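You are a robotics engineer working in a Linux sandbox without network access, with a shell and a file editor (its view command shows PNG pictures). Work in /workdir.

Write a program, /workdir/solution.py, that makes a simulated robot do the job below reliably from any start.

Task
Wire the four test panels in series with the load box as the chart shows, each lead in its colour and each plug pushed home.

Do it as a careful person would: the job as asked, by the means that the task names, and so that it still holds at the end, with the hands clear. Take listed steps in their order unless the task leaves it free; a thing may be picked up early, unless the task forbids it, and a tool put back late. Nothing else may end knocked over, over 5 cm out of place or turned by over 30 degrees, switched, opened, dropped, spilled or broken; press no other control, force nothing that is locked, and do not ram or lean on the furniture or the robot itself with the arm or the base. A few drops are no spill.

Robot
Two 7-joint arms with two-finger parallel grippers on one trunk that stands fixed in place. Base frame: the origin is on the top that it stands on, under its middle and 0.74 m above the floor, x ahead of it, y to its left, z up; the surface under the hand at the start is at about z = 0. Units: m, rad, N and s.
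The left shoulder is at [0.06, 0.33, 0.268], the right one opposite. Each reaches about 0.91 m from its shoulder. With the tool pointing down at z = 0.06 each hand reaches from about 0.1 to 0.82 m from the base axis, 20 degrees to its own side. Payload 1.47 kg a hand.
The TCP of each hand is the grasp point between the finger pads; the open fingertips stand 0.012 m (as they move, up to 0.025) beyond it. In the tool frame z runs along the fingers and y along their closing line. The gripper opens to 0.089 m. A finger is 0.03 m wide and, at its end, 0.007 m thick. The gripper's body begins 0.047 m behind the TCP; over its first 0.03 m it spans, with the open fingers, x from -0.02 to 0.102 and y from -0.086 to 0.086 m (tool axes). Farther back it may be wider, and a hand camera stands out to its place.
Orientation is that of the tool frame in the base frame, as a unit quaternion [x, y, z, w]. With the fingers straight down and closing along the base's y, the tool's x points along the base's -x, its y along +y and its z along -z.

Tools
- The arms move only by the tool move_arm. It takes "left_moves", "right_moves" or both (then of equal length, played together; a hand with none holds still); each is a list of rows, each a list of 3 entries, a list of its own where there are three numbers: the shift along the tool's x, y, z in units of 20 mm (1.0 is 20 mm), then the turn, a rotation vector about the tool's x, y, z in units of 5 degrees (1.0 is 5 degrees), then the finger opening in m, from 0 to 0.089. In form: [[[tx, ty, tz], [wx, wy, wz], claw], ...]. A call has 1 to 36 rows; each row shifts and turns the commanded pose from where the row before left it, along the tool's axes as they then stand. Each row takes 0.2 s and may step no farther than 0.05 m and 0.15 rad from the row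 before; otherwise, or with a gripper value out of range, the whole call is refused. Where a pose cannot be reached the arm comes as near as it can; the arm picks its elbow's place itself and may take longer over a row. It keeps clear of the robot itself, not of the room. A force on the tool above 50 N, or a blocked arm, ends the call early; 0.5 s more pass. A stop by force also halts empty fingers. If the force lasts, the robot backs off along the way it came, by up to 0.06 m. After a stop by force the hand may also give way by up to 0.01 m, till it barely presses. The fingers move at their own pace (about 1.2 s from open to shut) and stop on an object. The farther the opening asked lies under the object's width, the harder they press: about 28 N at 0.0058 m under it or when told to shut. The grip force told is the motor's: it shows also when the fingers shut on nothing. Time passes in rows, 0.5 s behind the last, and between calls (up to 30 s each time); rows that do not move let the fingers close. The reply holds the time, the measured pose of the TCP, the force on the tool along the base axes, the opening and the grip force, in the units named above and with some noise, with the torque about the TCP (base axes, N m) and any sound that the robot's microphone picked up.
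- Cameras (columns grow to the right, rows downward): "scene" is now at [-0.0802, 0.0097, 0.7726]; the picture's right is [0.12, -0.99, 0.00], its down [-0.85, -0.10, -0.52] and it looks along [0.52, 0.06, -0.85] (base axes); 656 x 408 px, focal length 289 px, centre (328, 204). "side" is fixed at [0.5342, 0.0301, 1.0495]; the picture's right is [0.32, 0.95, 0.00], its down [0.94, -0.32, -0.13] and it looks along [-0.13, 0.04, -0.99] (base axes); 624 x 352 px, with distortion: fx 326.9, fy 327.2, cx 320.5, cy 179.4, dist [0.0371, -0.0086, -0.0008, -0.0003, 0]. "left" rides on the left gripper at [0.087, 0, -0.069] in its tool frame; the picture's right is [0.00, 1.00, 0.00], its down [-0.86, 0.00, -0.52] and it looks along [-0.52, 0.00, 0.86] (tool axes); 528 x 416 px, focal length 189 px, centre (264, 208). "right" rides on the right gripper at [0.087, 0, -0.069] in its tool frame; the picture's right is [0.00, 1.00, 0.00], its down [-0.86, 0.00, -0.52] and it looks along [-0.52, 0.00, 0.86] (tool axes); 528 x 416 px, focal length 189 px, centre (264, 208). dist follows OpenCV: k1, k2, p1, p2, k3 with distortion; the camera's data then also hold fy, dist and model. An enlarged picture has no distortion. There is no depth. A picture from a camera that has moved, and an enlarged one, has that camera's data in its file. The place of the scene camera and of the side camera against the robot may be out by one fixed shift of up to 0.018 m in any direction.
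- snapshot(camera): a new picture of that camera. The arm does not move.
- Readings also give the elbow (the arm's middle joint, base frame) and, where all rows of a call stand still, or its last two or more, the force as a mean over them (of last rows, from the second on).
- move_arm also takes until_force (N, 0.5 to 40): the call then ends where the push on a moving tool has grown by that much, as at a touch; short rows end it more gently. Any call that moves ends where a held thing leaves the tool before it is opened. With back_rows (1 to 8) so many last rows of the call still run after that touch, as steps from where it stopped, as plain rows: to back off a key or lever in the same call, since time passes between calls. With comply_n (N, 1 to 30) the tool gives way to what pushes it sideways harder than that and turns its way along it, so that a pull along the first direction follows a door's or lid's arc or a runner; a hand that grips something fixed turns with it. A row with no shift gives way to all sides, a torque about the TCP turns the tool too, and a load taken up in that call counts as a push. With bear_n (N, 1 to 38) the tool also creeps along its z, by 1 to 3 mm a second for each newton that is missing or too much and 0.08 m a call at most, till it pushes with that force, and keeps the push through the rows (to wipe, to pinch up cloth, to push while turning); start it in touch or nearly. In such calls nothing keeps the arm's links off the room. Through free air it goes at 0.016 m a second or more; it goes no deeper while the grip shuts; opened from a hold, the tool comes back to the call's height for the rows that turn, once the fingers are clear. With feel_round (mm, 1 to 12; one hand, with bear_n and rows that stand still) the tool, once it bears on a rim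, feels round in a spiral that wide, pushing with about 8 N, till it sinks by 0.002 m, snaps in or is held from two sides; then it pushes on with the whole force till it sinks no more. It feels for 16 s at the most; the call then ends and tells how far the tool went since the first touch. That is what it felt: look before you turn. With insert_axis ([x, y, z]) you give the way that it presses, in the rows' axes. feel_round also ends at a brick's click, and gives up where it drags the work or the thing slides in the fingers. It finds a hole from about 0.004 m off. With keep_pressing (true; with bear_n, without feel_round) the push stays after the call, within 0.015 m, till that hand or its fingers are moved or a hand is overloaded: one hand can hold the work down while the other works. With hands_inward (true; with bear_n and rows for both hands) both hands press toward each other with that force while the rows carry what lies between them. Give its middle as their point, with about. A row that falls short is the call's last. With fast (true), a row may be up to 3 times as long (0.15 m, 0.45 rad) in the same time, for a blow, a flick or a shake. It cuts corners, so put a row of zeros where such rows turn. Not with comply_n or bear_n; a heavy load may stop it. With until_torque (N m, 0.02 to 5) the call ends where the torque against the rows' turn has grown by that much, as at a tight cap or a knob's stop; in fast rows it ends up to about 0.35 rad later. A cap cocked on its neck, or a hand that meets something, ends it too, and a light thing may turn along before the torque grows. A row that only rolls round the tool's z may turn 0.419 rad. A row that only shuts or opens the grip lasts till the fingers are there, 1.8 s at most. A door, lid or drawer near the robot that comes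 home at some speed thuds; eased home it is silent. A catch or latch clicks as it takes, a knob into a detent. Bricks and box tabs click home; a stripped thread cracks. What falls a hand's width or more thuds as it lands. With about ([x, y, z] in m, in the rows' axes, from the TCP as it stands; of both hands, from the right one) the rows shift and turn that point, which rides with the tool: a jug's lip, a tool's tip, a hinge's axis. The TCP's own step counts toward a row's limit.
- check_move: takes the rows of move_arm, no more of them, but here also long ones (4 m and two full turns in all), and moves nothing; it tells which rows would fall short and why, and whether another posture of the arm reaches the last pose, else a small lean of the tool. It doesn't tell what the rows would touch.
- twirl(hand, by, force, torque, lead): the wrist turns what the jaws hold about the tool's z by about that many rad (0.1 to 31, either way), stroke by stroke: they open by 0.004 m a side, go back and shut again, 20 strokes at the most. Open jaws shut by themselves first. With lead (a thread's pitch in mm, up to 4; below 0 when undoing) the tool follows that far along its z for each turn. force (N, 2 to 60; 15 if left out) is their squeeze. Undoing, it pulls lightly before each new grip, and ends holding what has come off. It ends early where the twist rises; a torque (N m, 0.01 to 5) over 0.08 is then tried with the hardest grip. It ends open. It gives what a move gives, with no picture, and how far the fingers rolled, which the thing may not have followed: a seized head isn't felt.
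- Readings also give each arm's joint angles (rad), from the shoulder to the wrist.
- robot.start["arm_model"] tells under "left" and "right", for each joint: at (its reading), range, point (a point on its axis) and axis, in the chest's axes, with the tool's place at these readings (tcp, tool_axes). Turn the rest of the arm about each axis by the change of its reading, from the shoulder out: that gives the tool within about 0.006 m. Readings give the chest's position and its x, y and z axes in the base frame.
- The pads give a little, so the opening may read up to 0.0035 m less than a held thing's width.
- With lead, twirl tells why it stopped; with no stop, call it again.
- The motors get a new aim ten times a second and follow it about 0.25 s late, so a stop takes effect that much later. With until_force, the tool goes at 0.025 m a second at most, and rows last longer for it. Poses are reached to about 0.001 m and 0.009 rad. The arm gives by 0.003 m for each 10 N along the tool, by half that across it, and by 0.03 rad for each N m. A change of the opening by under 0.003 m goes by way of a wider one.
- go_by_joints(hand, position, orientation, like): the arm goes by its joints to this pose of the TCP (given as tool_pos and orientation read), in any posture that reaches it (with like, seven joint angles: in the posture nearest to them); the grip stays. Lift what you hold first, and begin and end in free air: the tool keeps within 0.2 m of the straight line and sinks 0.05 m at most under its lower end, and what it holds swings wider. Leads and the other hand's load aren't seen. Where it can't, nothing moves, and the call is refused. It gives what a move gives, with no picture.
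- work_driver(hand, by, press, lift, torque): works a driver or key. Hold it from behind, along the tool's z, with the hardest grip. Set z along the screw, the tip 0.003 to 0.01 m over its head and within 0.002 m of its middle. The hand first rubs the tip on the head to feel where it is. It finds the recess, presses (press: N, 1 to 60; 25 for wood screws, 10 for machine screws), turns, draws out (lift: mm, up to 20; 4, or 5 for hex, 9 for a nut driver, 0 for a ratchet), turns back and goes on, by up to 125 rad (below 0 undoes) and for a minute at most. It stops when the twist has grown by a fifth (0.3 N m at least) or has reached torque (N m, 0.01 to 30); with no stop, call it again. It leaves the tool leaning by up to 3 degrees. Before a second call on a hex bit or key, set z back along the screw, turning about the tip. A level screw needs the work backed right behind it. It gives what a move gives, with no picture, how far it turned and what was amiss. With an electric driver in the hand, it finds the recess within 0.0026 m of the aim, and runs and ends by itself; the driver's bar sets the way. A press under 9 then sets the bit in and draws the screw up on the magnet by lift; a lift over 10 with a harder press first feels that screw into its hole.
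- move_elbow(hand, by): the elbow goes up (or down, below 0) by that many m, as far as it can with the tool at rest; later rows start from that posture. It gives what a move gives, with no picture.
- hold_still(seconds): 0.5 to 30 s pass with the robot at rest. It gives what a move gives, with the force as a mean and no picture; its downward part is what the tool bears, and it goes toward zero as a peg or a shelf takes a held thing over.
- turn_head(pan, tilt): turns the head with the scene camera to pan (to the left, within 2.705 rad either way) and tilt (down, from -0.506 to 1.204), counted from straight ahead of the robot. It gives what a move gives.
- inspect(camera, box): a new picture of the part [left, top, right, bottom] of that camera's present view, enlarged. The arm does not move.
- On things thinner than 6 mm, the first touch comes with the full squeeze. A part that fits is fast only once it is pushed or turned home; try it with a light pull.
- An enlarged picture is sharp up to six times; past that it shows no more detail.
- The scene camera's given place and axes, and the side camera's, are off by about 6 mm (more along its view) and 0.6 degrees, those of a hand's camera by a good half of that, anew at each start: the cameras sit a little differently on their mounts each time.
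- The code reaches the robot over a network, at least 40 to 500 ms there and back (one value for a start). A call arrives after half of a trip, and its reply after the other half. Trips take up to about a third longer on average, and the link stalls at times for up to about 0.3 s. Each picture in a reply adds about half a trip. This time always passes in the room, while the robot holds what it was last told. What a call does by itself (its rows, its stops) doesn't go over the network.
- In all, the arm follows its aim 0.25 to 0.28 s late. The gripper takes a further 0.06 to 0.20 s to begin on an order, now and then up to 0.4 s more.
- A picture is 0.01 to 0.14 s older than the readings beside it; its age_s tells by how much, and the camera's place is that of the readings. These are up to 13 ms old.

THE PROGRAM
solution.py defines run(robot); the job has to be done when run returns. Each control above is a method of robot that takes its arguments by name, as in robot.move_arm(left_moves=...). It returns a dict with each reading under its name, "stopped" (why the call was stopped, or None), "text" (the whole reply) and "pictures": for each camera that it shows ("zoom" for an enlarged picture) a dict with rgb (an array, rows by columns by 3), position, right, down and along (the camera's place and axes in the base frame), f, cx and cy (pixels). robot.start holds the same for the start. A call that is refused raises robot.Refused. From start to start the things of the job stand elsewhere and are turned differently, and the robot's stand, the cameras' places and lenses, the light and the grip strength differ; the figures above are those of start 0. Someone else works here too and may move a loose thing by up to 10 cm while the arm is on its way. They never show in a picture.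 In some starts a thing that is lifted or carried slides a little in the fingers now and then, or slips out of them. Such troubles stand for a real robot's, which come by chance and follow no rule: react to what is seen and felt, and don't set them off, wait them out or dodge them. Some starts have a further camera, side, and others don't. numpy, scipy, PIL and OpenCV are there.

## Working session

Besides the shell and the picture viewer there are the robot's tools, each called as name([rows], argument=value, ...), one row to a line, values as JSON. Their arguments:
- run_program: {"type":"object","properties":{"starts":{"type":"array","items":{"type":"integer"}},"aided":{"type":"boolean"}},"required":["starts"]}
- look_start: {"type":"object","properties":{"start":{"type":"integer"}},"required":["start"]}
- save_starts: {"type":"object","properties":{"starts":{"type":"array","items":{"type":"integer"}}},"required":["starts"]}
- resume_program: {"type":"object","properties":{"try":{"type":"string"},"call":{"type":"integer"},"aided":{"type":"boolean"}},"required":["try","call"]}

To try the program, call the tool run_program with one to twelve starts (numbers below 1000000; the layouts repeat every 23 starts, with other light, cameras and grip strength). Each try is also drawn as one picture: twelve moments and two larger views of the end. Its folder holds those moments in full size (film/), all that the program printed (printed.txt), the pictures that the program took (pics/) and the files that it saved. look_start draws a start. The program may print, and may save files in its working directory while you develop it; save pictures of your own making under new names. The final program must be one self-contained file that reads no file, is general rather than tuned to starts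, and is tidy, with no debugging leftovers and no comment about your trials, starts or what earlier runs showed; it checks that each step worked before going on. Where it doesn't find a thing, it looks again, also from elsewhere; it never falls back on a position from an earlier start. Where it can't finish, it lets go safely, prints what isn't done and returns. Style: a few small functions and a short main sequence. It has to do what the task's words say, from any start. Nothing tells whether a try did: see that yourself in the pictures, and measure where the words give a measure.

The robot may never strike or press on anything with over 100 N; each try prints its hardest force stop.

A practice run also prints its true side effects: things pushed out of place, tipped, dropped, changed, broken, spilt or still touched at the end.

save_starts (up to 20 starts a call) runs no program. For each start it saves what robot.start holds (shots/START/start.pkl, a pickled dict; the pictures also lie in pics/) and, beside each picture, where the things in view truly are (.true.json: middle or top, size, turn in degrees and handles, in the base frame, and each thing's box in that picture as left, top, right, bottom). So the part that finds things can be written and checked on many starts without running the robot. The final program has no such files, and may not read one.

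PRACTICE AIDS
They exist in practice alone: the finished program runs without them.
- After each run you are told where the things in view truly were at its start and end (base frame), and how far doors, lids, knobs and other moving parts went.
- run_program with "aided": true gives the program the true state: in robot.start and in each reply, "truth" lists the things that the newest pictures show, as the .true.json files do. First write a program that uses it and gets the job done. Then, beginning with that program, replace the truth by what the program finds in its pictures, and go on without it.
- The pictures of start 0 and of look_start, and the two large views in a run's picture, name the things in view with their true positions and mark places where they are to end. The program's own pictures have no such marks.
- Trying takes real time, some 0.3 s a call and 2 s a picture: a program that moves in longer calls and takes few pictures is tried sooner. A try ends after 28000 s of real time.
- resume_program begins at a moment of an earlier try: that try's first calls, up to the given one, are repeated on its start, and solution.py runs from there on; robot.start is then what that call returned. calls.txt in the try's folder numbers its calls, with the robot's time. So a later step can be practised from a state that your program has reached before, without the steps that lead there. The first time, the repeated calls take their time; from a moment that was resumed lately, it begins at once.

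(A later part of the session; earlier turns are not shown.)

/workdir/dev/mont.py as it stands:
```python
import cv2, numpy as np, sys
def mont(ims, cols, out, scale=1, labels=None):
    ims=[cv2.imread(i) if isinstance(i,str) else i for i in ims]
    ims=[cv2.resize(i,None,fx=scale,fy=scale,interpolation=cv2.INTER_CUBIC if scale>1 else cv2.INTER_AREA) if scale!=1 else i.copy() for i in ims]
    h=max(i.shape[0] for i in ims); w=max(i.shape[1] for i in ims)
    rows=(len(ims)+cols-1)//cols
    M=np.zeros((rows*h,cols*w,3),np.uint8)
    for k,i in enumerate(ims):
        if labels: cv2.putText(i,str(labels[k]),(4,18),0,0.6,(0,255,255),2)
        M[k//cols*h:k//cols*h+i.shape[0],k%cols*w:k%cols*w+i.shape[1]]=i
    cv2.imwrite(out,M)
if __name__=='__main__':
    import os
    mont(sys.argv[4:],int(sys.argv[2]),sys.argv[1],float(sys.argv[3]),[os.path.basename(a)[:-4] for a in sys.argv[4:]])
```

```bash
cd /workdir && cat src/p3*.py; cat dev/ev.sh; cat dev/seq.py
```

```text
# ---------------------------------------------------------------- the leads

@dataclass(eq=False)
class Plug:
    colour: str
    place: np.ndarray
    yaw: float
    score: float = 1.0
    socket: int = None
    mate: "Plug" = None
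    cable: np.ndarray = None
    curl: float = 0.0

    def point(self, ahead, left=0.0):
        return (self.place + np.multiply.outer(ahead, heading(self.yaw))
                + np.multiply.outer(left, heading(self.yaw + np.pi / 2)))

    def covers(self, points, along, across):
        ahead, left = ((points - self.place) @ heading(self.yaw + turn) for turn in (0, np.pi / 2))
        return (np.abs(ahead) < along) & (np.abs(left) < across)


def ramp(values, none, full):
    return np.clip((values - none) / (full - none), 0, 1)


class TableMap:
    """A view laid flat on the table, with how strongly each cell shows each colour of lead."""
    CELL = 0.001

    def __init__(self, view, row, middle, half_size):
        self.view = view
        self.corner = middle[:2] - half_size
        x, y = np.meshgrid(*(np.arange(0, 2 * half, self.CELL) for half in half_size), indexing="ij")
        self.grid = np.stack([x, y, 0 * x], axis=-1) + at_height(self.corner, PLUG_SIDE / 2)
        beside_boxes = (row.distance(self.grid) > 0.001) & (row.distance(view.at_level(self.grid, BOX_HEIGHT)) > 0.001)
        self.seen = view.sees(self.grid) & beside_boxes
        self.rgb = view.colours(self.grid)
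        usual = np.median(self.rgb[self.seen & (row.distance(self.grid) < 0.3)], axis=0)
        tint = cv2.blur(self.rgb, (5, 5)) / usual
        foreign = ndimage.minimum_filter((tint[..., 2] > 1.17 * tint[..., 0]) & beside_boxes, 41)
        self.off_table = ndimage.maximum_filter(foreign, 53) & self.seen
        self.seen &= ~self.off_table
        ground = cv2.medianBlur(np.where(self.seen[..., None], self.rgb, usual).astype(np.uint8), 61) + 1.0
        red, green, blue = np.moveaxis(cv2.GaussianBlur(self.rgb, (0, 0), 0.6) / ground, -1, 0)
        self.shows = {"blue": ramp(blue - red, 0.12, 0.55) * ramp(blue, 0.5, 0.8) * self.seen,
                      "red": ramp(red - green, 0.08, 0.38) * self.seen,
                      "black": ramp(red, 0.68, 0.46) * ramp(blue - red, 0.5, 0.3) * ramp(red - green, 0.2, 0.08)
                      * self.seen}
        self.anything = np.clip(sum(self.shows.values()), 0, 1)
        self.shade = (self.shows["black"] > 0.25) & (red > 0.34)

    def sample(self, layer, points):
        cells = np.moveaxis((points[..., :2] - self.corner) / self.CELL, -1, 0)
        return ndimage.map_coordinates(layer, cells, order=1, output=float)

    def clutter(self, plug, own_cable):
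        """The cells that show something other than this plug, this stretch of its cable and their shadows."""
        taken = self.anything > 0.5
        points, shadow = self.grid[taken], 0.005 * self.shade[taken]
        body = cKDTree(plug.point(np.linspace(-0.02, 0.01, 16))[:, :2]).query(points[:, :2])[0]
        line = np.vstack([plug.point(np.linspace(0.01, 0.028, 10)), own_cable])
        taken[taken] = (body > 0.0105 + shadow) & (cKDTree(line[:, :2]).query(points[:, :2])[0] > 0.0045 + shadow)
        return taken


def patch(ahead, left):
    """Points a millimetre apart over a rectangle given by its bounds in mm, as ahead and left in m."""
    return np.reshape(np.meshgrid(np.arange(ahead[0], ahead[1] + 0.5), np.arange(left[0], left[1] + 0.5)),
                      (2, -1)) / 1000


PLUG_PATTERN = [
    (1.00, patch((-13, 13), (-5.5, 5.5))),
    (0.15, patch((10, 13), (-5.5, 5.5))),
    (0.30, patch((-32, -16), (-1, 1))),
    (-0.35, patch((15.5, 20), (-6, 6))),
    (-0.15, patch((20, 30), (-1, 1))),
    (-0.35, np.hstack([patch((-13, 13), (8, 12)), patch((-13, 13), (-12, -8))])),
    (-0.25, np.hstack([patch((-22, -16), (5, 8)), patch((-22, -16), (-8, -5))])),
]


def plug_kernel(yaw):
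    kernel = np.zeros((71, 71), np.float32)
    for weight, (ahead, left) in PLUG_PATTERN:
        cells = Plug("", np.zeros(3), yaw).point(ahead, left)[:, :2] / TableMap.CELL + 35
        low = np.floor(cells).astype(int)
        for corner in itertools.product((0, 1), repeat=2):
            share = np.prod(1 - np.abs(cells - low - corner), axis=1)
            np.add.at(kernel, tuple((low + corner).T), weight * share / len(cells))
    return kernel


def find_plugs(table, colour, seated, least=1.0):
    """The plugs of this colour that lie on the table, the clearest first."""
    layer = table.shows[colour].astype(np.float32)
    for plug in seated:
        layer[plug.covers(table.grid, 0.024, 0.008)] = 0.5
    yaws = np.radians(np.arange(-180, 180, 4))
    scores = np.array([cv2.filter2D(layer, -1, plug_kernel(yaw), borderType=cv2.BORDER_CONSTANT)
                       for yaw in yaws])
    best, plugs = scores.max(axis=0), []
    while best.max() > least:
        cell = np.unravel_index(best.argmax(), best.shape)
        by_yaw = scores[:, cell[0], cell[1]]
        weights = np.maximum(by_yaw - by_yaw.max() + 0.06, 0)
        plugs.append(Plug(colour, table.grid[cell], np.angle(weights @ np.exp(1j * yaws)), best[cell]))
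        best[plugs[-1].covers(table.grid, 0.024, 0.0105)] = 0
    return plugs


def trace_cable(table, plug, others):
    """Follows the cable from a plug for its known length, along all smooth ways at once.

    Gives the cheapest way as (cost, points, curl) for each other plug as its end, and for any end under None.
    """
    step, turns = CABLE_STEP, np.array([0, 0.05, -0.05, 0.13, -0.13, 0.25, -0.25, 0.45, -0.45])
    layer = np.maximum(table.shows[plug.colour], np.maximum(0.55 * table.anything, 0.4 * ~table.seen))
    layer = cv2.GaussianBlur(layer, (0, 0), 0.8)
    tail = -PLUG_BODY / 2 - PLUG_BOOT
    places, yaws, costs = plug.point(np.array([tail])), np.array([plug.yaw + np.pi]), np.zeros(1)
    history, ends = [], {}
    for count in range(1, int(1.15 * CABLE_LENGTH / step)):
        parents = np.repeat(np.arange(len(costs)), len(turns))
        turn = np.tile(turns, len(costs))
        yaws = yaws[parents] + turn
        places = places[parents] + step * np.column_stack([np.cos(yaws), np.sin(yaws), 0 * yaws])
        costs = costs[parents] + 10 * turn ** 2 + 3 * (1 - table.sample(layer, places)) ** 2
        order = np.argsort(costs)
        cells = np.round(np.column_stack([places[order, :2] / 0.0015, yaws[order] / 0.07])) @ [1e8, 1e4, 1]
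        keep = order[np.sort(np.unique(cells, return_index=True)[1])[:2500]]
        places, yaws, costs = places[keep], yaws[keep], costs[keep]
        history.append((places, parents[keep]))
        length_cost = ((count * step - CABLE_LENGTH) / 0.01) ** 2
        for other in [None, *others]:
            total = costs + length_cost
            if other:
                total = total + (np.sum((places - other.point(tail)) ** 2, axis=1) / 0.003 ** 2
                                 + (wrap(yaws - other.yaw) / 0.3) ** 2)
            if other not in ends or total.min() < ends[other][0]:
                ends[other] = total.min(), count, total.argmin(), yaws[total.argmin()] - plug.yaw - np.pi
    ways = {}
    for other, (cost, count, index, curl) in ends.items():
        points = []
        for places, parents in reversed(history[:count]):
            points.append(places[index])
            index = parents[index]
        ways[other] = cost, np.array(points[::-1]), curl
    return ways


def pairings(plugs):
    """Every way to join plugs in twos, where a plug may also stay alone (joined to None)."""
    if not plugs:
        yield []
        return
    for mate in [None, *plugs[1:]]:
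        for rest in pairings([plug for plug in plugs[1:] if plug is not mate]):
            yield [(plugs[0], mate), *rest]


def join_plugs(table, plugs):
    """Gives each plug its cable and the plug at that cable's other end."""
    ways = {plug: trace_cable(table, plug, [other for other in plugs if other is not plug]) for plug in plugs}

    def cost(a, b):
        if b is None:
            return 13
        as_laid = any({a.socket, b.socket} == set(wire[1:]) for wire in WIRES)
        return 8 * np.log((ways[a][b][0] + ways[b][a][0]) / 8) - 15 * as_laid

    best = min(pairings(plugs), key=lambda pairs: sum(cost(*pair) for pair in pairs))
    for plug, mate in best + [(b, a) for a, b in best if b]:
        plug.mate = mate
        plug.cable, plug.curl = ways[plug][mate][1:]
        plug.cost = ways[plug][mate][0]  #D
        plug.certainty = min([sum(cost(*q) for q in pairs) for pairs in pairings(plugs) if (plug, mate) not in pairs and (mate, plug) not in pairs], default=99) - sum(cost(*q) for q in best)  #D


def likely_mate(plug, plugs, failures):
    """The plug at the cable's other end. If unknown, by turns a stand-in where the cable ends or a stray plug."""
    strays = [other for other in plugs if other is not plug and other.socket is None and other.mate is None]
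    if plug.mate or (strays and failures % 2):
        return plug.mate or strays[0]
    along = plug.cable[-1] - plug.cable[-4]
    yaw = np.arctan2(along[1], along[0])
    return Plug(plug.colour, plug.cable[-1] + (PLUG_BOOT + PLUG_BODY / 2) * heading(yaw), yaw, score=0.0,
                mate=plug, cable=plug.cable[::-1], curl=-plug.curl)


#!/bin/bash
# ev.sh run lo hi [pattern]
awk -v lo=$2 -v hi=$3 '/^[0-9]+ /{n=$1} n>=lo&&n<=hi' /workdir/runs/$1/log.txt | grep -E "${4:-^(SURVEY|MAKE|PLUG_IN|PICK|HELD|DRAW|UNPLUG|TROUBLE)}" | sed -E 's/wire_up>persist>(lay_wire>)?//; s/plug_in>//; s/ +/ /g; s/ 0.0065\]/]/; s/extra \[\]//' | cut -c1-${5:-150}
import sys,glob,os,cv2; sys.path.insert(0,'/workdir/dev')
from mont import mont
I=[];N=[]
for a in sys.argv[1:]:
    run,lo,hi,*x=a.split(':'); x=int(x[0]) if x else 220
    for f in sorted(glob.glob(f"/workdir/runs/{run.replace('_','_start')}/s[0-9]*.png")):
        n=int(os.path.basename(f)[1:5])
        if int(lo)<=n<=int(hi): I.append(cv2.imread(f)[:350,x:x+520]); N.append(f"{run[4:]}:{n}")
mont(I,4,'/workdir/tmp/a.png',0.7,N)
```

```bash
cd /workdir && dev/ev.sh 026_start216 0 760 'PLUG_IN|TROUBLE|DRAW|UNPLUG|MAKE|stop|STOP' 170 | head -100
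```

```text
MAKE WAY red [0.162 0.282] 0.4
MAKE WAY red [0.165 0.399] 0.31
PLUG_IN blue [0.379 0.1173] 8 -> 1
84 insert_plug>move><genexpr> L t=207.6 [0.4374, 0.2389, 0.0523] yaw 0.3 F [-0.5, 2.1, -0.5] w 0.0126 ey 0.3117 {'until_force': 4} ['stopped in row 8 (left hand): the for
85 insert_plug>push_in>rest><genexpr> L t=211.7 [0.4497, 0.2394, 0.053] yaw -0.2 F [0.4, 1.7, 0.9] w 0.0126 ey 0.3071 {'bear_n': 15, 'feel_round': 5} ['the left tool went
PLUG_IN blue [ 0.4057 -0.0046] -13 -> 2
106 insert_plug>move><genexpr> L t=261.7 [0.4378, 0.1624, 0.054] yaw -0.2 F [3.6, -0.4, -3.7] w 0.0128 ey 0.2882 {'until_force': 4} ['stopped in row 12 (left hand): the f
PLUG_IN blue [ 0.3909 -0.2205] 2 -> 8
131 insert_plug>move><genexpr> R t=319.4 [0.4388, -0.2427, 0.0558] yaw -0.1 F [-1.0, -0.1, 1.2] w 0.0128 ey -0.3155 {'until_force': 4} ['stopped in row 10 (right hand): t
PLUG_IN blue [ 0.3796 -0.1016] 4 -> 7
161 insert_plug>move><genexpr> R t=378.7 [0.438, -0.1656, 0.0557] yaw -0.2 F [1.0, 0.3, 0.2] w 0.013 ey -0.2896 {'until_force': 4} ['stopped in row 10 (right hand): the f
PLUG_IN blue [0.4025 0.1498] 2 -> 6
180 carry>move><genexpr> R t=425.4 [0.3511, 0.1061, 0.0812] yaw 3.6 F [0.3, 0.8, -0.8] w 0.0127 ey -0.1997 {'until_force': 5} ['stopped in row 7 (right hand): the force o
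TROUBLE a lead got caught or slipped out while it was carried
182 free_hand>lay_down>move><genexpr> R t=429.8 [0.3478, 0.1172, 0.0316] yaw 3.4 F [0.5, 0.1, 0.1] w 0.0127 ey -0.1791 {'until_force': 3} ['stopped in row 11 (right hand)
PLUG_IN blue [0.354 0.113] -15 -> 6
DRAW OUT 40 [0.295 0.246] 0.6423596126391633
PLUG_IN blue [0.3223 0.1336] 80 -> 6
210 carry>move><genexpr> L t=510.4 [0.3283, 0.0841, 0.0806] yaw 65.0 F [1.9, 3.2, -1.8] w 0.014 ey 0.3116 {'until_force': 5} ['stopped in row 6 (left hand): the force on 
TROUBLE a lead got caught or slipped out while it was carried
212 free_hand>lay_down>move><genexpr> L t=515.1 [0.3247, 0.0974, 0.0301] yaw 65.0 F [0.4, 0.2, 1.0] w 0.014 ey 0.2893 {'until_force': 3} ['stopped in row 11 (left hand): 
217 survey>map_table>swing_camera>swing L t=523.6 [0.3364, 0.0981, 0.1596] yaw 62.2 F [9.0, 9.9, -9.9] w 0.0156 ey 0.3364 ['stops so far: 1, the hardest at 58 N', 'stoppe
Trying again: the left arm was stopped on its way.
TROUBLE the left arm was stopped on its way
218 survey>map_table>swing_camera>swing L t=525.1 [0.3493, 0.0979, 0.1767] yaw 54.4 F [7.5, 9.5, -11.3] w 0.0222 ey 0.3268 ['stops so far: 2, the hardest at 63 N', 'stopp
Trying again: the left arm was stopped on its way.
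TROUBLE the left arm was stopped on its way
219 survey>map_table>swing_camera>swing L t=527.6 [0.3212, -0.0025, 0.4811] yaw 0.2 F [-0.3, -0.7, 0.1] w 0.0247 ey 0.2985 ['heard: pop, pop', 'stops so far: 2, the harde
222 survey>map_table>use>park>swing L t=537.4 [0.3398, 0.3303, 0.5004] yaw 0.1 F [0.1, -0.2, -0.3] w 0.0247 ey 0.3278 ['stops so far: 2, the hardest at 63 N']
223 survey>map_table>swing_camera>swing R t=539.7 [0.4315, -0.144, 0.481] yaw 0.0 F [-0.9, 0.0, 0.3] w 0.0251 ey -0.3165 ['stops so far: 2, the hardest at 63 N']
226 survey>map_table>use>park>swing R t=550.1 [0.34, -0.3299, 0.4995] yaw 0.1 F [0.6, 0.0, 0.7] w 0.0251 ey -0.3298 ['stops so far: 2, the hardest at 63 N']
227 survey>map_table>swing_camera>swing L t=552.0 [0.2812, 0.1374, 0.4805] yaw 0.1 F [1.6, 0.6, 0.1] w 0.0247 ey 0.3855 ['stops so far: 2, the hardest at 63 N']
PLUG_IN blue [0.3781 0.0218] 66 -> 6
DRAW OUT 22 [ 0.3682 -0.0909] 1.5652707797950454
230 draw_out>use>park>swing L t=563.8 [0.3395, 0.3302, 0.5] yaw 0.2 F [0.2, -0.4, -1.0] w 0.0247 ey 0.3283 ['stops so far: 2, the hardest at 63 N']
231 draw_out>grip_cable>swing R t=566.0 [0.3685, -0.0906, 0.1503] yaw 89.7 F [0.0, 0.1, 0.1] w 0.0251 ey -0.3248 ['stops so far: 2, the hardest at 63 N']
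232 draw_out>grip_cable>move><genexpr> R t=567.4 [0.3661, -0.0904, 0.08] yaw 89.7 F [-0.3, 0.0, 0.3] w 0.0158 ey -0.2987 ['stops so far: 2, the hardest at 63 N']
233 draw_out>grip_cable>settle>move><genexpr> R t=568.5 [0.368, -0.0915, 0.0833] yaw 89.7 F [0.5, 0.1, -0.3] w 0.0158 ey -0.2987 ['stops so far: 2, the hardest at 63 N']
234 draw_out>grip_cable>settle>move><genexpr> R t=569.4 [0.3691, -0.0905, 0.0816] yaw 89.7 F [0.0, 1.0, 0.0] w 0.0158 ey -0.3012 ['stops so far: 2, the hardest at 63 N']
235 draw_out>grip_cable>settle>move><genexpr> R t=570.4 [0.3682, -0.0912, 0.0829] yaw 89.7 F [0.4, -0.5, 0.1] w 0.0158 ey -0.2991 ['stops so far: 2, the hardest at 63 N']
236 draw_out>grip_cable>move><genexpr> R t=574.5 [0.3696, -0.0916, 0.0252] yaw 89.7 F [0.1, 0.2, 0.0] w 0.0158 ey -0.2691 {'until_force': 4} ['stops so far: 2, the hardes
237 draw_out>grip_cable>set_claw>rest><genexpr> R t=576.2 [0.3694, -0.0915, 0.0252] yaw 89.7 F [0.6, -0.5, -1.2] w 0.0028 ey -0.2691 ['stops so far: 2, the hardest at 63 
238 draw_out>put_aside>carry>move><genexpr> R t=582.6 [0.3084, -0.111, 0.0839] yaw 89.7 F [0.6, 0.3, 0.2] w 0.0028 ey -0.3289 {'until_force': 5} ['stops so far: 2, the ha
239 draw_out>put_aside>lay_down>move><genexpr> R t=585.8 [0.3089, -0.1124, 0.0276] yaw 89.7 F [0.5, 0.1, -0.1] w 0.0028 ey -0.2958 {'until_force': 3} ['stops so far: 2, t
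240 draw_out>put_aside>lay_down>let_go>set_claw>rest><genexpr> R t=587.1 [0.3087, -0.1124, 0.0275] yaw 89.6 F [0.2, -0.5, -0.1] w 0.025 ey -0.2958 ['stops so far: 2, the 
241 draw_out>put_aside>lay_down>let_go>move><genexpr> R t=590.3 [0.3092, -0.1229, 0.0807] yaw 89.6 F [0.2, -0.9, 0.0] w 0.025 ey -0.3322 {'until_force': 8} ['stops so far
242 draw_out>put_aside>lay_down>let_go>rise>move><genexpr> R t=591.6 [0.3059, -0.1227, 0.1502] yaw 89.6 F [0.5, -0.3, 0.5] w 0.025 ey -0.3666 ['stops so far: 2, the harde
243 survey>map_table>swing_camera>swing R t=594.6 [0.3213, -0.0023, 0.4812] yaw -0.1 F [-0.2, -0.5, -0.5] w 0.025 ey -0.3028 ['stops so far: 2, the hardest at 63 N']
246 survey>map_table>swing_camera>swing R t=605.2 [0.4308, -0.1408, 0.4811] yaw 0.0 F [-0.5, 0.4, -0.1] w 0.025 ey -0.3208 ['stops so far: 2, the hardest at 63 N']
249 survey>map_table>use>park>swing R t=616.3 [0.3403, -0.33, 0.4996] yaw 0.0 F [0.5, -0.1, -0.5] w 0.025 ey -0.3322 ['stops so far: 2, the hardest at 63 N']
250 survey>map_table>swing_camera>swing L t=618.2 [0.2805, 0.1368, 0.4809] yaw 0.1 F [-0.8, -1.5, -0.7] w 0.0247 ey 0.3827 ['stops so far: 2, the hardest at 63 N']
PLUG_IN blue [0.4325 0.0913] 16 -> 3
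253 pick>swing L t=629.3 [0.4282, 0.0904, 0.1494] yaw 16.3 F [0.3, 0.3, 1.2] w 0.0247 ey 0.3021 ['stops so far: 2, the hardest at 63 N']
255 pick>grip_plug>move><genexpr> L t=632.3 [0.4245, 0.0878, 0.0725] yaw 14.7 F [0.6, 0.3, 0.0] w 0.0247 ey 0.2796 ['stops so far: 2, the hardest at 63 N']
256 pick>grip_plug>move><genexpr> L t=635.4 [0.4241, 0.0873, 0.0272] yaw 14.8 F [-0.1, 0.3, 0.5] w 0.0243 ey 0.2599 {'until_force': 5} ['stops so far: 2, the hardest at 6
257 pick>grip_plug>set_claw>rest><genexpr> L t=637.0 [0.424, 0.0873, 0.0273] yaw 14.8 F [-0.2, 0.1, -0.3] w 0.0126 ey 0.2585 ['stops so far: 2, the hardest at 63 N']
258 carry>move><genexpr> L t=641.2 [0.411, 0.1032, 0.0823] yaw 0.5 F [0.0, 0.3, -0.1] w 0.0126 ey 0.2882 {'until_force': 5} ['stops so far: 2, the hardest at 63 N']
259 insert_plug>carry>move><genexpr> L t=643.3 [0.4123, 0.1144, 0.0816] yaw -0.1 F [0.0, 0.3, 0.0] w 0.0126 ey 0.2926 {'until_force': 5} ['stops so far: 2, the hardest at
261 insert_plug>held_pin>held_outline>move><genexpr> L t=645.1 [0.4241, 0.1026, 0.0806] yaw -0.1 F [-0.6, 0.4, 0.6] w 0.0126 ey 0.2873 {'until_force': 5} ['stops so far: 
263 insert_plug>move><genexpr> L t=647.8 [0.4247, 0.1031, 0.057] yaw -0.1 F [-0.5, 0.0, -0.9] w 0.0126 ey 0.2788 {'until_force': 5} ['stops so far: 2, the hardest at 63 N
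264 insert_plug>settle>move><genexpr> L t=648.7 [0.4273, 0.103, 0.0561] yaw -0.1 F [-1.0, 0.8, -0.6] w 0.0126 ey 0.2749 ['stops so far: 2, the hardest at 63 N']
265 insert_plug>settle>move><genexpr> L t=649.7 [0.4254, 0.1029, 0.0555] yaw 0.5 F [0.4, 0.7, -0.1] w 0.0126 ey 0.2779 ['stops so far: 2, the hardest at 63 N']
266 insert_plug>move><genexpr> L t=652.2 [0.4338, 0.1036, 0.0542] yaw 0.5 F [0.3, 2.1, 0.5] w 0.0126 ey 0.2761 {'until_force': 4} ['stops so far: 2, the hardest at 63 N',
267 insert_plug>push_in>rest><genexpr> L t=655.5 [0.4467, 0.1036, 0.0546] yaw 0.5 F [0.5, -0.1, -1.1] w 0.0126 ey 0.2703 {'bear_n': 15, 'feel_round': 5} ['the left tool w
268 insert_plug>push_in>rest><genexpr> L t=657.8 [0.4476, 0.1034, 0.0542] yaw 0.1 F [-19.9, 2.0, 8.5] w 0.0126 ey 0.2698 {'bear_n': 18} ['stops so far: 2, the hardest at 
269 let_go>set_claw>rest><genexpr> L t=659.6 [0.4476, 0.1034, 0.0542] yaw 0.1 F [0.2, -0.4, 0.0] w 0.0247 ey 0.2698 ['stops so far: 2, the hardest at 63 N']
270 let_go>move><genexpr> L t=661.8 [0.4453, 0.1036, 0.0825] yaw 0.7 F [0.3, 0.7, -0.6] w 0.0247 ey 0.2773 {'until_force': 8} ['stops so far: 2, the hardest at 63 N']
271 let_go>rise>move><genexpr> L t=663.1 [0.4461, 0.1033, 0.1515] yaw 0.7 F [0.6, 0.4, 0.0] w 0.0247 ey 0.2983 ['stops so far: 2, the hardest at 63 N']
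272 survey>map_table>swing_camera>swing L t=665.1 [0.3209, -0.0027, 0.4814] yaw 0.1 F [-0.3, 0.0, -0.1] w 0.0247 ey 0.3003 ['stops so far: 2, the hardest at 63 N']
275 survey>map_table>use>park>swing L t=676.4 [0.3395, 0.3309, 0.4996] yaw 0.2 F [0.0, 1.2, 0.8] w 0.0247 ey 0.328 ['stops so far: 2, the hardest at 63 N']
276 survey>map_table>swing_camera>swing R t=678.6 [0.431, -0.1438, 0.4809] yaw 0.0 F [0.3, -0.1, 0.2] w 0.025 ey -0.3194 ['stops so far: 2, the hardest at 63 N']
279 survey>map_table>use>park>swing R t=689.9 [0.3409, -0.3294, 0.4994] yaw 0.0 F [0.1, 0.3, -0.2] w 0.025 ey -0.3313 ['stops so far: 2, the hardest at 63 N']
280 survey>map_table>swing_camera>swing L t=691.8 [0.2813, 0.1368, 0.4809] yaw 0.1 F [-0.6, 0.0, -0.2] w 0.0247 ey 0.3836 ['stops so far: 2, the hardest at 63 N']
PLUG_IN blue [0.2988 0.1291] 112 -> 6
283 pick>swing L t=703.3 [0.3007, 0.1242, 0.1506] yaw 112.0 F [-0.4, 0.0, -0.3] w 0.0247 ey 0.375 ['stops so far: 2, the hardest at 63 N']
285 pick>grip_plug>move><genexpr> L t=706.2 [0.3044, 0.1168, 0.0705] yaw 112.0 F [0.1, -0.1, 0.5] w 0.0247 ey 0.3284 ['stops so far: 2, the hardest at 63 N']
286 pick>grip_plug>settle>move><genexpr> L t=707.2 [0.3032, 0.1191, 0.0716] yaw 112.0 F [-0.3, 1.1, -0.9] w 0.0247 ey 0.3323 ['stops so far: 2, the hardest at 63 N']
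287 pick>grip_plug>move><genexpr> L t=710.3 [0.3027, 0.1225, 0.0279] yaw 112.0 F [-0.7, -0.4, -0.6] w 0.0247 ey 0.3021 {'until_force': 5} ['stops so far: 2, the hardest a
288 pick>grip_plug>set_claw>rest><genexpr> L t=711.7 [0.3028, 0.1225, 0.0279] yaw 112.0 F [1.0, -0.1, -0.5] w 0.0128 ey 0.3032 ['stops so far: 2, the hardest at 63 N']
289 carry>move><genexpr> L t=724.0 [0.3556, -0.1101, 0.082] yaw -0.2 F [1.3, 0.1, -0.6] w 0.0128 ey 0.2088 {'until_force': 5} ['stops so far: 2, the hardest at 63 N']
290 insert_plug>carry>move><genexpr> L t=727.3 [0.4117, -0.0937, 0.0821] yaw 0.5 F [-1.6, 0.5, 0.0] w 0.0128 ey 0.2104 {'until_force': 5} ['stops so far: 2, the hardest a
292 insert_plug>held_pin>held_outline>move><genexpr> L t=729.1 [0.425, -0.1048, 0.0822] yaw 0.3 F [-0.3, 0.6, -0.8] w 0.0128 ey 0.2006 {'until_force': 5} ['stops so far: 
294 insert_plug>move><genexpr> L t=731.7 [0.4275, -0.109, 0.0553] yaw -0.1 F [0.6, -0.7, -0.8] w 0.0128 ey 0.1912 {'until_force': 5} ['stops so far: 2, the hardest at 63 
295 insert_plug>settle>move><genexpr> L t=732.6 [0.4281, -0.1074, 0.0554] yaw 0.0 F [0.2, 0.1, 1.2] w 0.0128 ey 0.1931 ['stops so far: 2, the hardest at 63 N']
296 insert_plug>move><genexpr> L t=735.1 [0.4359, -0.1076, 0.0545] yaw 0.0 F [0.2, -0.5, 0.0] w 0.0128 ey 0.1902 {'until_force': 4} ['stops so far: 2, the hardest at 63 N
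297 insert_plug>push_in>rest><genexpr> L t=738.8 [0.4477, -0.1081, 0.0551] yaw -0.4 F [-0.2, -0.1, -0.2] w 0.0128 ey 0.1879 {'bear_n': 15, 'feel_round': 5} ['the left too
298 insert_plug>push_in>rest><genexpr> L t=741.2 [0.4488, -0.1082, 0.0543] yaw -0.5 F [-17.2, 6.9, 7.0] w 0.0128 ey 0.188 {'bear_n': 18} ['stops so far: 2, the hardest at
299 let_go>set_claw>rest><genexpr> L t=743.0 [0.4489, -0.1081, 0.0544] yaw -0.3 F [-0.7, 0.0, -0.3] w 0.0248 ey 0.188 ['stops so far: 2, the hardest at 63 N']
300 let_go>move><genexpr> L t=745.1 [0.4486, -0.1069, 0.0811] yaw -0.4 F [-0.8, 0.2, 0.3] w 0.0248 ey 0.1941 {'until_force': 8} ['stops so far: 2, the hardest at 63 N']
301 let_go>rise>move><genexpr> L t=746.4 [0.4482, -0.106, 0.1501] yaw -0.4 F [-0.5, 0.7, -0.6] w 0.0248 ey 0.2106 ['stops so far: 2, the hardest at 63 N']
302 survey>map_table>swing_camera>swing L t=748.3 [0.3217, -0.0027, 0.4806] yaw 0.1 F [-0.2, -0.7, -0.5] w 0.0248 ey 0.3034 ['stops so far: 2, the hardest at 63 N']
305 survey>map_table>use>park>swing L t=759.3 [0.341, 0.329, 0.4999] yaw 0.2 F [-0.5, 1.2, -0.4] w 0.0248 ey 0.3322 ['stops so far: 2, the hardest at 63 N']
306 survey>map_table>swing_camera>swing R t=760.7 [0.4325, -0.1406, 0.4802] yaw 0.1 F [0.3, 0.3, 0.8] w 0.025 ey -0.3139 ['stops so far: 2, the hardest at 63 N']
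309 survey>map_table>use>park>swing R t=769.9 [0.34, -0.3303, 0.5002] yaw -0.1 F [-0.5, 0.6, 0.2] w 0.025 ey -0.3303 ['stops so far: 2, the hardest at 63 N']
310 survey>map_table>swing_camera>swing L t=772.5 [0.2814, 0.137, 0.4808] yaw 0.2 F [-0.3, 0.5, -0.5] w 0.0248 ey 0.3858 ['stops so far: 2, the hardest at 63 N']
313 survey>map_table>swing_camera>swing L t=781.9 [0.3206, 0.244, 0.4808] yaw 0.2 F [-0.7, -0.3, -0.7] w 0.0248 ey 0.3624 ['stops so far: 2, the hardest at 63 N']
PLUG_IN red [0.3431 0.3068] 8 -> 4
316 pick>swing L t=789.5 [0.3384, 0.306, 0.1501] yaw 7.9 F [-0.3, -0.6, 0.4] w 0.0248 ey 0.3433 ['stops so far: 2, the hardest at 63 N']
318 pick>grip_plug>move><genexpr> L t=792.4 [0.3376, 0.3075, 0.0725] yaw 7.8 F [-0.5, -0.3, -0.1] w 0.0248 ey 0.3339 ['stops so far: 2, the hardest at 63 N']
319 pick>grip_plug>settle>move><genexpr> L t=793.3 [0.3381, 0.3051, 0.0722] yaw 8.4 F [-0.2, 0.3, 0.3] w 0.0248 ey 0.3331 ['stops so far: 2, the hardest at 63 N']
```

```bash
cd /workdir && awk '/^[0-9]+ /{n=$1} n>=172&&n<=220' runs/026_start216/log.txt | sed -E 's/wire_up>persist>(lay_wire>)?//; s/><genexpr>//; s/ +/ /g' | cut -c1-230; python3 dev/seq.py 026_216:0:260; ls runs/026_start216 | head -50 | tr '\n' ' '
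```

```text
172 plug_in>pick>swing R t=407.5 [0.3975, 0.1496, 0.1507] yaw 2.1 F [0.5, 0.3, -0.2] w 0.0247 ey -0.1843 
173 plug_in>pick>look_at>look inspect {'camera': 'right', 'box': [180, 102, 344, 231]}
PICK 173 score 1.20 (-0.024, 0.0, 0.049) 
174 plug_in>pick>grip_plug>move R t=410.4 [0.3739, 0.147, 0.0702] yaw 3.9 F [-0.1, -0.3, 0.4] w 0.0247 ey -0.1729 
175 plug_in>pick>grip_plug>settle>move R t=411.4 [0.3725, 0.1445, 0.0728] yaw 4.4 F [-0.5, 0.1, -0.8] w 0.0247 ey -0.1752 
176 plug_in>pick>grip_plug>settle>move R t=412.3 [0.3725, 0.1453, 0.0714] yaw 3.9 F [-0.5, -0.9, 0.2] w 0.0247 ey -0.1713 
177 plug_in>pick>grip_plug>move R t=416.3 [0.3957, 0.1469, 0.0319] yaw 3.9 F [-1.3, 0.0, -0.5] w 0.0247 ey -0.1581 {'until_force': 5} 
178 plug_in>pick>grip_plug>set_claw>rest R t=417.8 [0.3959, 0.1477, 0.0322] yaw 4.0 F [0.5, 1.9, 0.7] w 0.0127 ey -0.1558 
179 plug_in>pick>grip_plug>move R t=420.6 [0.3503, 0.1455, 0.0319] yaw 3.9 F [3.6, -0.9, 4.1] w 0.0127 ey -0.1619 {'until_force': 6} 
180 plug_in>carry>move R t=425.4 [0.3511, 0.1061, 0.0812] yaw 3.6 F [0.3, 0.8, -0.8] w 0.0127 ey -0.1997 {'until_force': 5} ['stopped in row 7 (right hand): the force on the tool changed by as much as was asked; the ']
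181 plug_in>carry>move R t=426.7 [0.3479, 0.1197, 0.0814] yaw 3.6 F [-1.0, 0.3, 0.4] w 0.0127 ey -0.1936 
Trying again: a lead got caught or slipped out while it was carried.
TROUBLE a lead got caught or slipped out while it was carried
182 free_hand>lay_down>move R t=429.8 [0.3478, 0.1172, 0.0316] yaw 3.4 F [0.5, 0.1, 0.1] w 0.0127 ey -0.1791 {'until_force': 3} ['stopped in row 11 (right hand): the force on the tool changed by as much as was asked; the']
183 free_hand>lay_down>let_go>set_claw>rest R t=430.9 [0.3477, 0.1173, 0.0315] yaw 3.6 F [-0.2, -1.1, -0.5] w 0.0251 ey -0.1791 
184 free_hand>lay_down>let_go>move R t=433.9 [0.3378, 0.1172, 0.0857] yaw 3.4 F [0.6, -0.6, -0.1] w 0.0251 ey -0.2011 {'until_force': 8} 
185 free_hand>lay_down>let_go>rise>move R t=435.3 [0.3382, 0.1174, 0.15] yaw 3.4 F [0.3, -0.1, -0.6] w 0.0251 ey -0.2192 
186 survey>map_table>swing_camera>swing R t=437.2 [0.3217, -0.0029, 0.4809] yaw 0.2 F [-0.7, 0.5, -0.2] w 0.0251 ey -0.3064 
187 survey>map_table>look inspect {'camera': 'right', 'box': [66, 52, 264, 208]}
188 survey>map_table>look inspect {'camera': 'right', 'box': [264, 52, 462, 208]}
SURVEY 188 [1-2 c5 L388 m39] [8-7 c8 L380 m35] [1.35-1.19 c7 L384 m21] extra []
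PLUG_IN blue [0.354 0.113 0.0065] -15 -> 6
DRAW OUT 40 [0.295 0.246 0.0065] 0.6423596126391633
189 plug_in>draw_out>use>park>swing R t=447.6 [0.3405, -0.3299, 0.4997] yaw 0.1 F [-0.2, 0.2, -0.3] w 0.0251 ey -0.3326 
190 plug_in>draw_out>grip_cable>swing L t=450.1 [0.2951, 0.2453, 0.1498] yaw 36.7 F [-0.3, -0.2, -0.3] w 0.0246 ey 0.38 
191 plug_in>draw_out>grip_cable>move L t=451.8 [0.2944, 0.2438, 0.0824] yaw 36.7 F [0.1, -0.9, 0.5] w 0.0158 ey 0.3622 
192 plug_in>draw_out>grip_cable>settle>move L t=452.7 [0.2957, 0.2465, 0.083] yaw 37.1 F [-0.4, 0.4, 0.7] w 0.0158 ey 0.359 
193 plug_in>draw_out>grip_cable>settle>move L t=454.4 [0.2948, 0.2466, 0.0815] yaw 36.5 F [0.1, -0.5, -0.9] w 0.0158 ey 0.364 
194 plug_in>draw_out>grip_cable>move L t=458.0 [0.296, 0.2472, 0.0256] yaw 36.9 F [0.3, 0.5, -0.4] w 0.0158 ey 0.3349 {'until_force': 4} 
195 plug_in>draw_out>grip_cable>set_claw>rest L t=459.5 [0.296, 0.2472, 0.0254] yaw 36.8 F [0.2, -0.1, -0.1] w 0.0036 ey 0.3354 
196 plug_in>draw_out>put_aside>carry>move L t=473.9 [0.3077, -0.0224, 0.0814] yaw 36.8 F [0.5, -0.2, 0.2] w 0.0032 ey 0.2672 {'until_force': 5} 
197 plug_in>draw_out>put_aside>lay_down>move L t=476.8 [0.3089, -0.0218, 0.0296] yaw 36.9 F [-0.2, -0.9, 0.0] w 0.0032 ey 0.2468 {'until_force': 3} 
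198 plug_in>draw_out>put_aside>lay_down>let_go>set_claw>rest L t=478.3 [0.309, -0.0218, 0.0295] yaw 36.9 F [0.1, 0.7, 0.2] w 0.0251 ey 0.2468 
199 plug_in>draw_out>put_aside>lay_down>let_go>move L t=481.4 [0.2997, -0.0285, 0.0814] yaw 36.8 F [0.4, 1.0, -0.1] w 0.0254 ey 0.268 {'until_force': 8} 
200 plug_in>draw_out>put_aside>lay_down>let_go>rise>move L t=482.7 [0.3007, -0.0293, 0.15] yaw 36.9 F [-0.2, 0.0, 0.2] w 0.0254 ey 0.2894 
201 survey>map_table>swing_camera>swing L t=484.8 [0.3216, -0.0029, 0.4812] yaw -0.1 F [1.1, 0.4, -0.5] w 0.0254 ey 0.2983 
202 survey>map_table>look inspect {'camera': 'left', 'box': [66, 52, 264, 208]}
203 survey>map_table>look inspect {'camera': 'left', 'box': [264, 52, 462, 208]}
SURVEY 203 [1-2 c5 L388 m40] [8-7 c6 L384 m38] [1.40-1.34 c9 L384 m19] extra []
PLUG_IN blue [0.3223 0.1336 0.0065] 80 -> 6
204 plug_in>pick>swing L t=495.9 [0.3215, 0.1284, 0.1497] yaw 80.0 F [1.2, 0.7, 0.5] w 0.0254 ey 0.36 
205 plug_in>pick>look_at>look inspect {'camera': 'left', 'box': [176, 102, 341, 233]}
PICK 205 score 1.29 (0.028, 0.0, 0.0) 
206 plug_in>pick>grip_plug>move L t=498.9 [0.329, 0.1528, 0.0729] yaw 78.9 F [-0.4, 0.1, 0.4] w 0.0254 ey 0.3307 
207 plug_in>pick>grip_plug>settle>move L t=499.9 [0.3278, 0.1519, 0.0717] yaw 79.0 F [0.1, 0.2, -0.2] w 0.0251 ey 0.332 
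208 plug_in>pick>grip_plug>move L t=504.0 [0.323, 0.1265, 0.0307] yaw 79.3 F [2.9, 3.1, 2.2] w 0.0261 ey 0.2938 {'until_force': 5} 
209 plug_in>pick>grip_plug>set_claw>rest L t=505.5 [0.3211, 0.1253, 0.0301] yaw 78.7 F [-0.5, -0.2, 0.4] w 0.0142 ey 0.2938 
210 plug_in>carry>move L t=510.4 [0.3283, 0.0841, 0.0806] yaw 65.0 F [1.9, 3.2, -1.8] w 0.014 ey 0.3116 {'until_force': 5} ['stopped in row 6 (left hand): the force on the tool changed by as much as was asked; the c']
211 plug_in>carry>move L t=511.8 [0.3251, 0.0978, 0.0822] yaw 65.0 F [0.3, -0.4, -0.8] w 0.014 ey 0.3152 
Trying again: a lead got caught or slipped out while it was carried.
TROUBLE a lead got caught or slipped out while it was carried
212 free_hand>lay_down>move L t=515.1 [0.3247, 0.0974, 0.0301] yaw 65.0 F [0.4, 0.2, 1.0] w 0.014 ey 0.2893 {'until_force': 3} ['stopped in row 11 (left hand): the force on the tool changed by as much as was asked; the ']
213 free_hand>lay_down>let_go>set_claw>rest L t=516.4 [0.3249, 0.0979, 0.0292] yaw 65.0 F [-0.4, 1.5, 0.4] w 0.0243 ey 0.2866 
214 free_hand>lay_down>let_go>move L t=519.5 [0.3211, 0.0911, 0.0821] yaw 65.3 F [3.6, 3.8, -2.0] w 0.0249 ey 0.3147 {'until_force': 8} 
215 free_hand>lay_down>let_go>rise>move L t=521.5 [0.3242, 0.0988, 0.1422] yaw 66.7 F [19.3, 16.4, -16.1] w 0.0255 ey 0.3404 
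216 free_hand>rise>move L t=522.4 [0.3241, 0.0998, 0.1473] yaw 66.7 F [20.6, 19.1, -18.6] w 0.0259 ey 0.3404 
217 survey>map_table>swing_camera>swing L t=523.6 [0.3364, 0.0981, 0.1596] yaw 62.2 F [9.0, 9.9, -9.9] w 0.0156 ey 0.3364 ['stops so far: 1, the hardest at 58 N', 'stopped (left hand): the force on the tool passed its limit at 58 
Trying again: the left arm was stopped on its way.
TROUBLE the left arm was stopped on its way
218 survey>map_table>swing_camera>swing L t=525.1 [0.3493, 0.0979, 0.1767] yaw 54.4 F [7.5, 9.5, -11.3] w 0.0222 ey 0.3268 ['stops so far: 2, the hardest at 63 N', 'stopped (left hand): the force on the tool passed its limit at 63
Trying again: the left arm was stopped on its way.
TROUBLE the left arm was stopped on its way
219 survey>map_table>swing_camera>swing L t=527.6 [0.3212, -0.0025, 0.4811] yaw 0.2 F [-0.3, -0.7, 0.1] w 0.0247 ey 0.2985 ['heard: pop, pop', 'stops so far: 2, the hardest at 63 N']
220 survey>map_table>look inspect {'camera': 'left', 'box': [66, 52, 264, 208]}
c0006.pkl c0007.pkl c0009.pkl c0011.pkl c0013.pkl c0015.pkl c0017.pkl c0020.pkl c0022.pkl c0024.pkl c0026.pkl c0028.pkl c0031.pkl c0032.pkl c0034.pkl c0047.pkl c0048.pkl c0050.pkl c0062.pkl c0063.pkl c0066.pkl c0067.pkl c0069.pkl c0070.pkl c0073.pkl c0080.pkl c0082.pkl c0091.pkl c0092.pkl c0094.pkl c0101.pkl c0103.pkl c0112.pkl c0113.pkl c0115.pkl c0116.pkl c0119.pkl c0126.pkl c0128.pkl c0146.pkl c0147.pkl c0149.pkl c0155.pkl c0157.pkl c0167.pkl c0168.pkl c0170.pkl c0171.pkl c0173.pkl c0187.pkl 
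```

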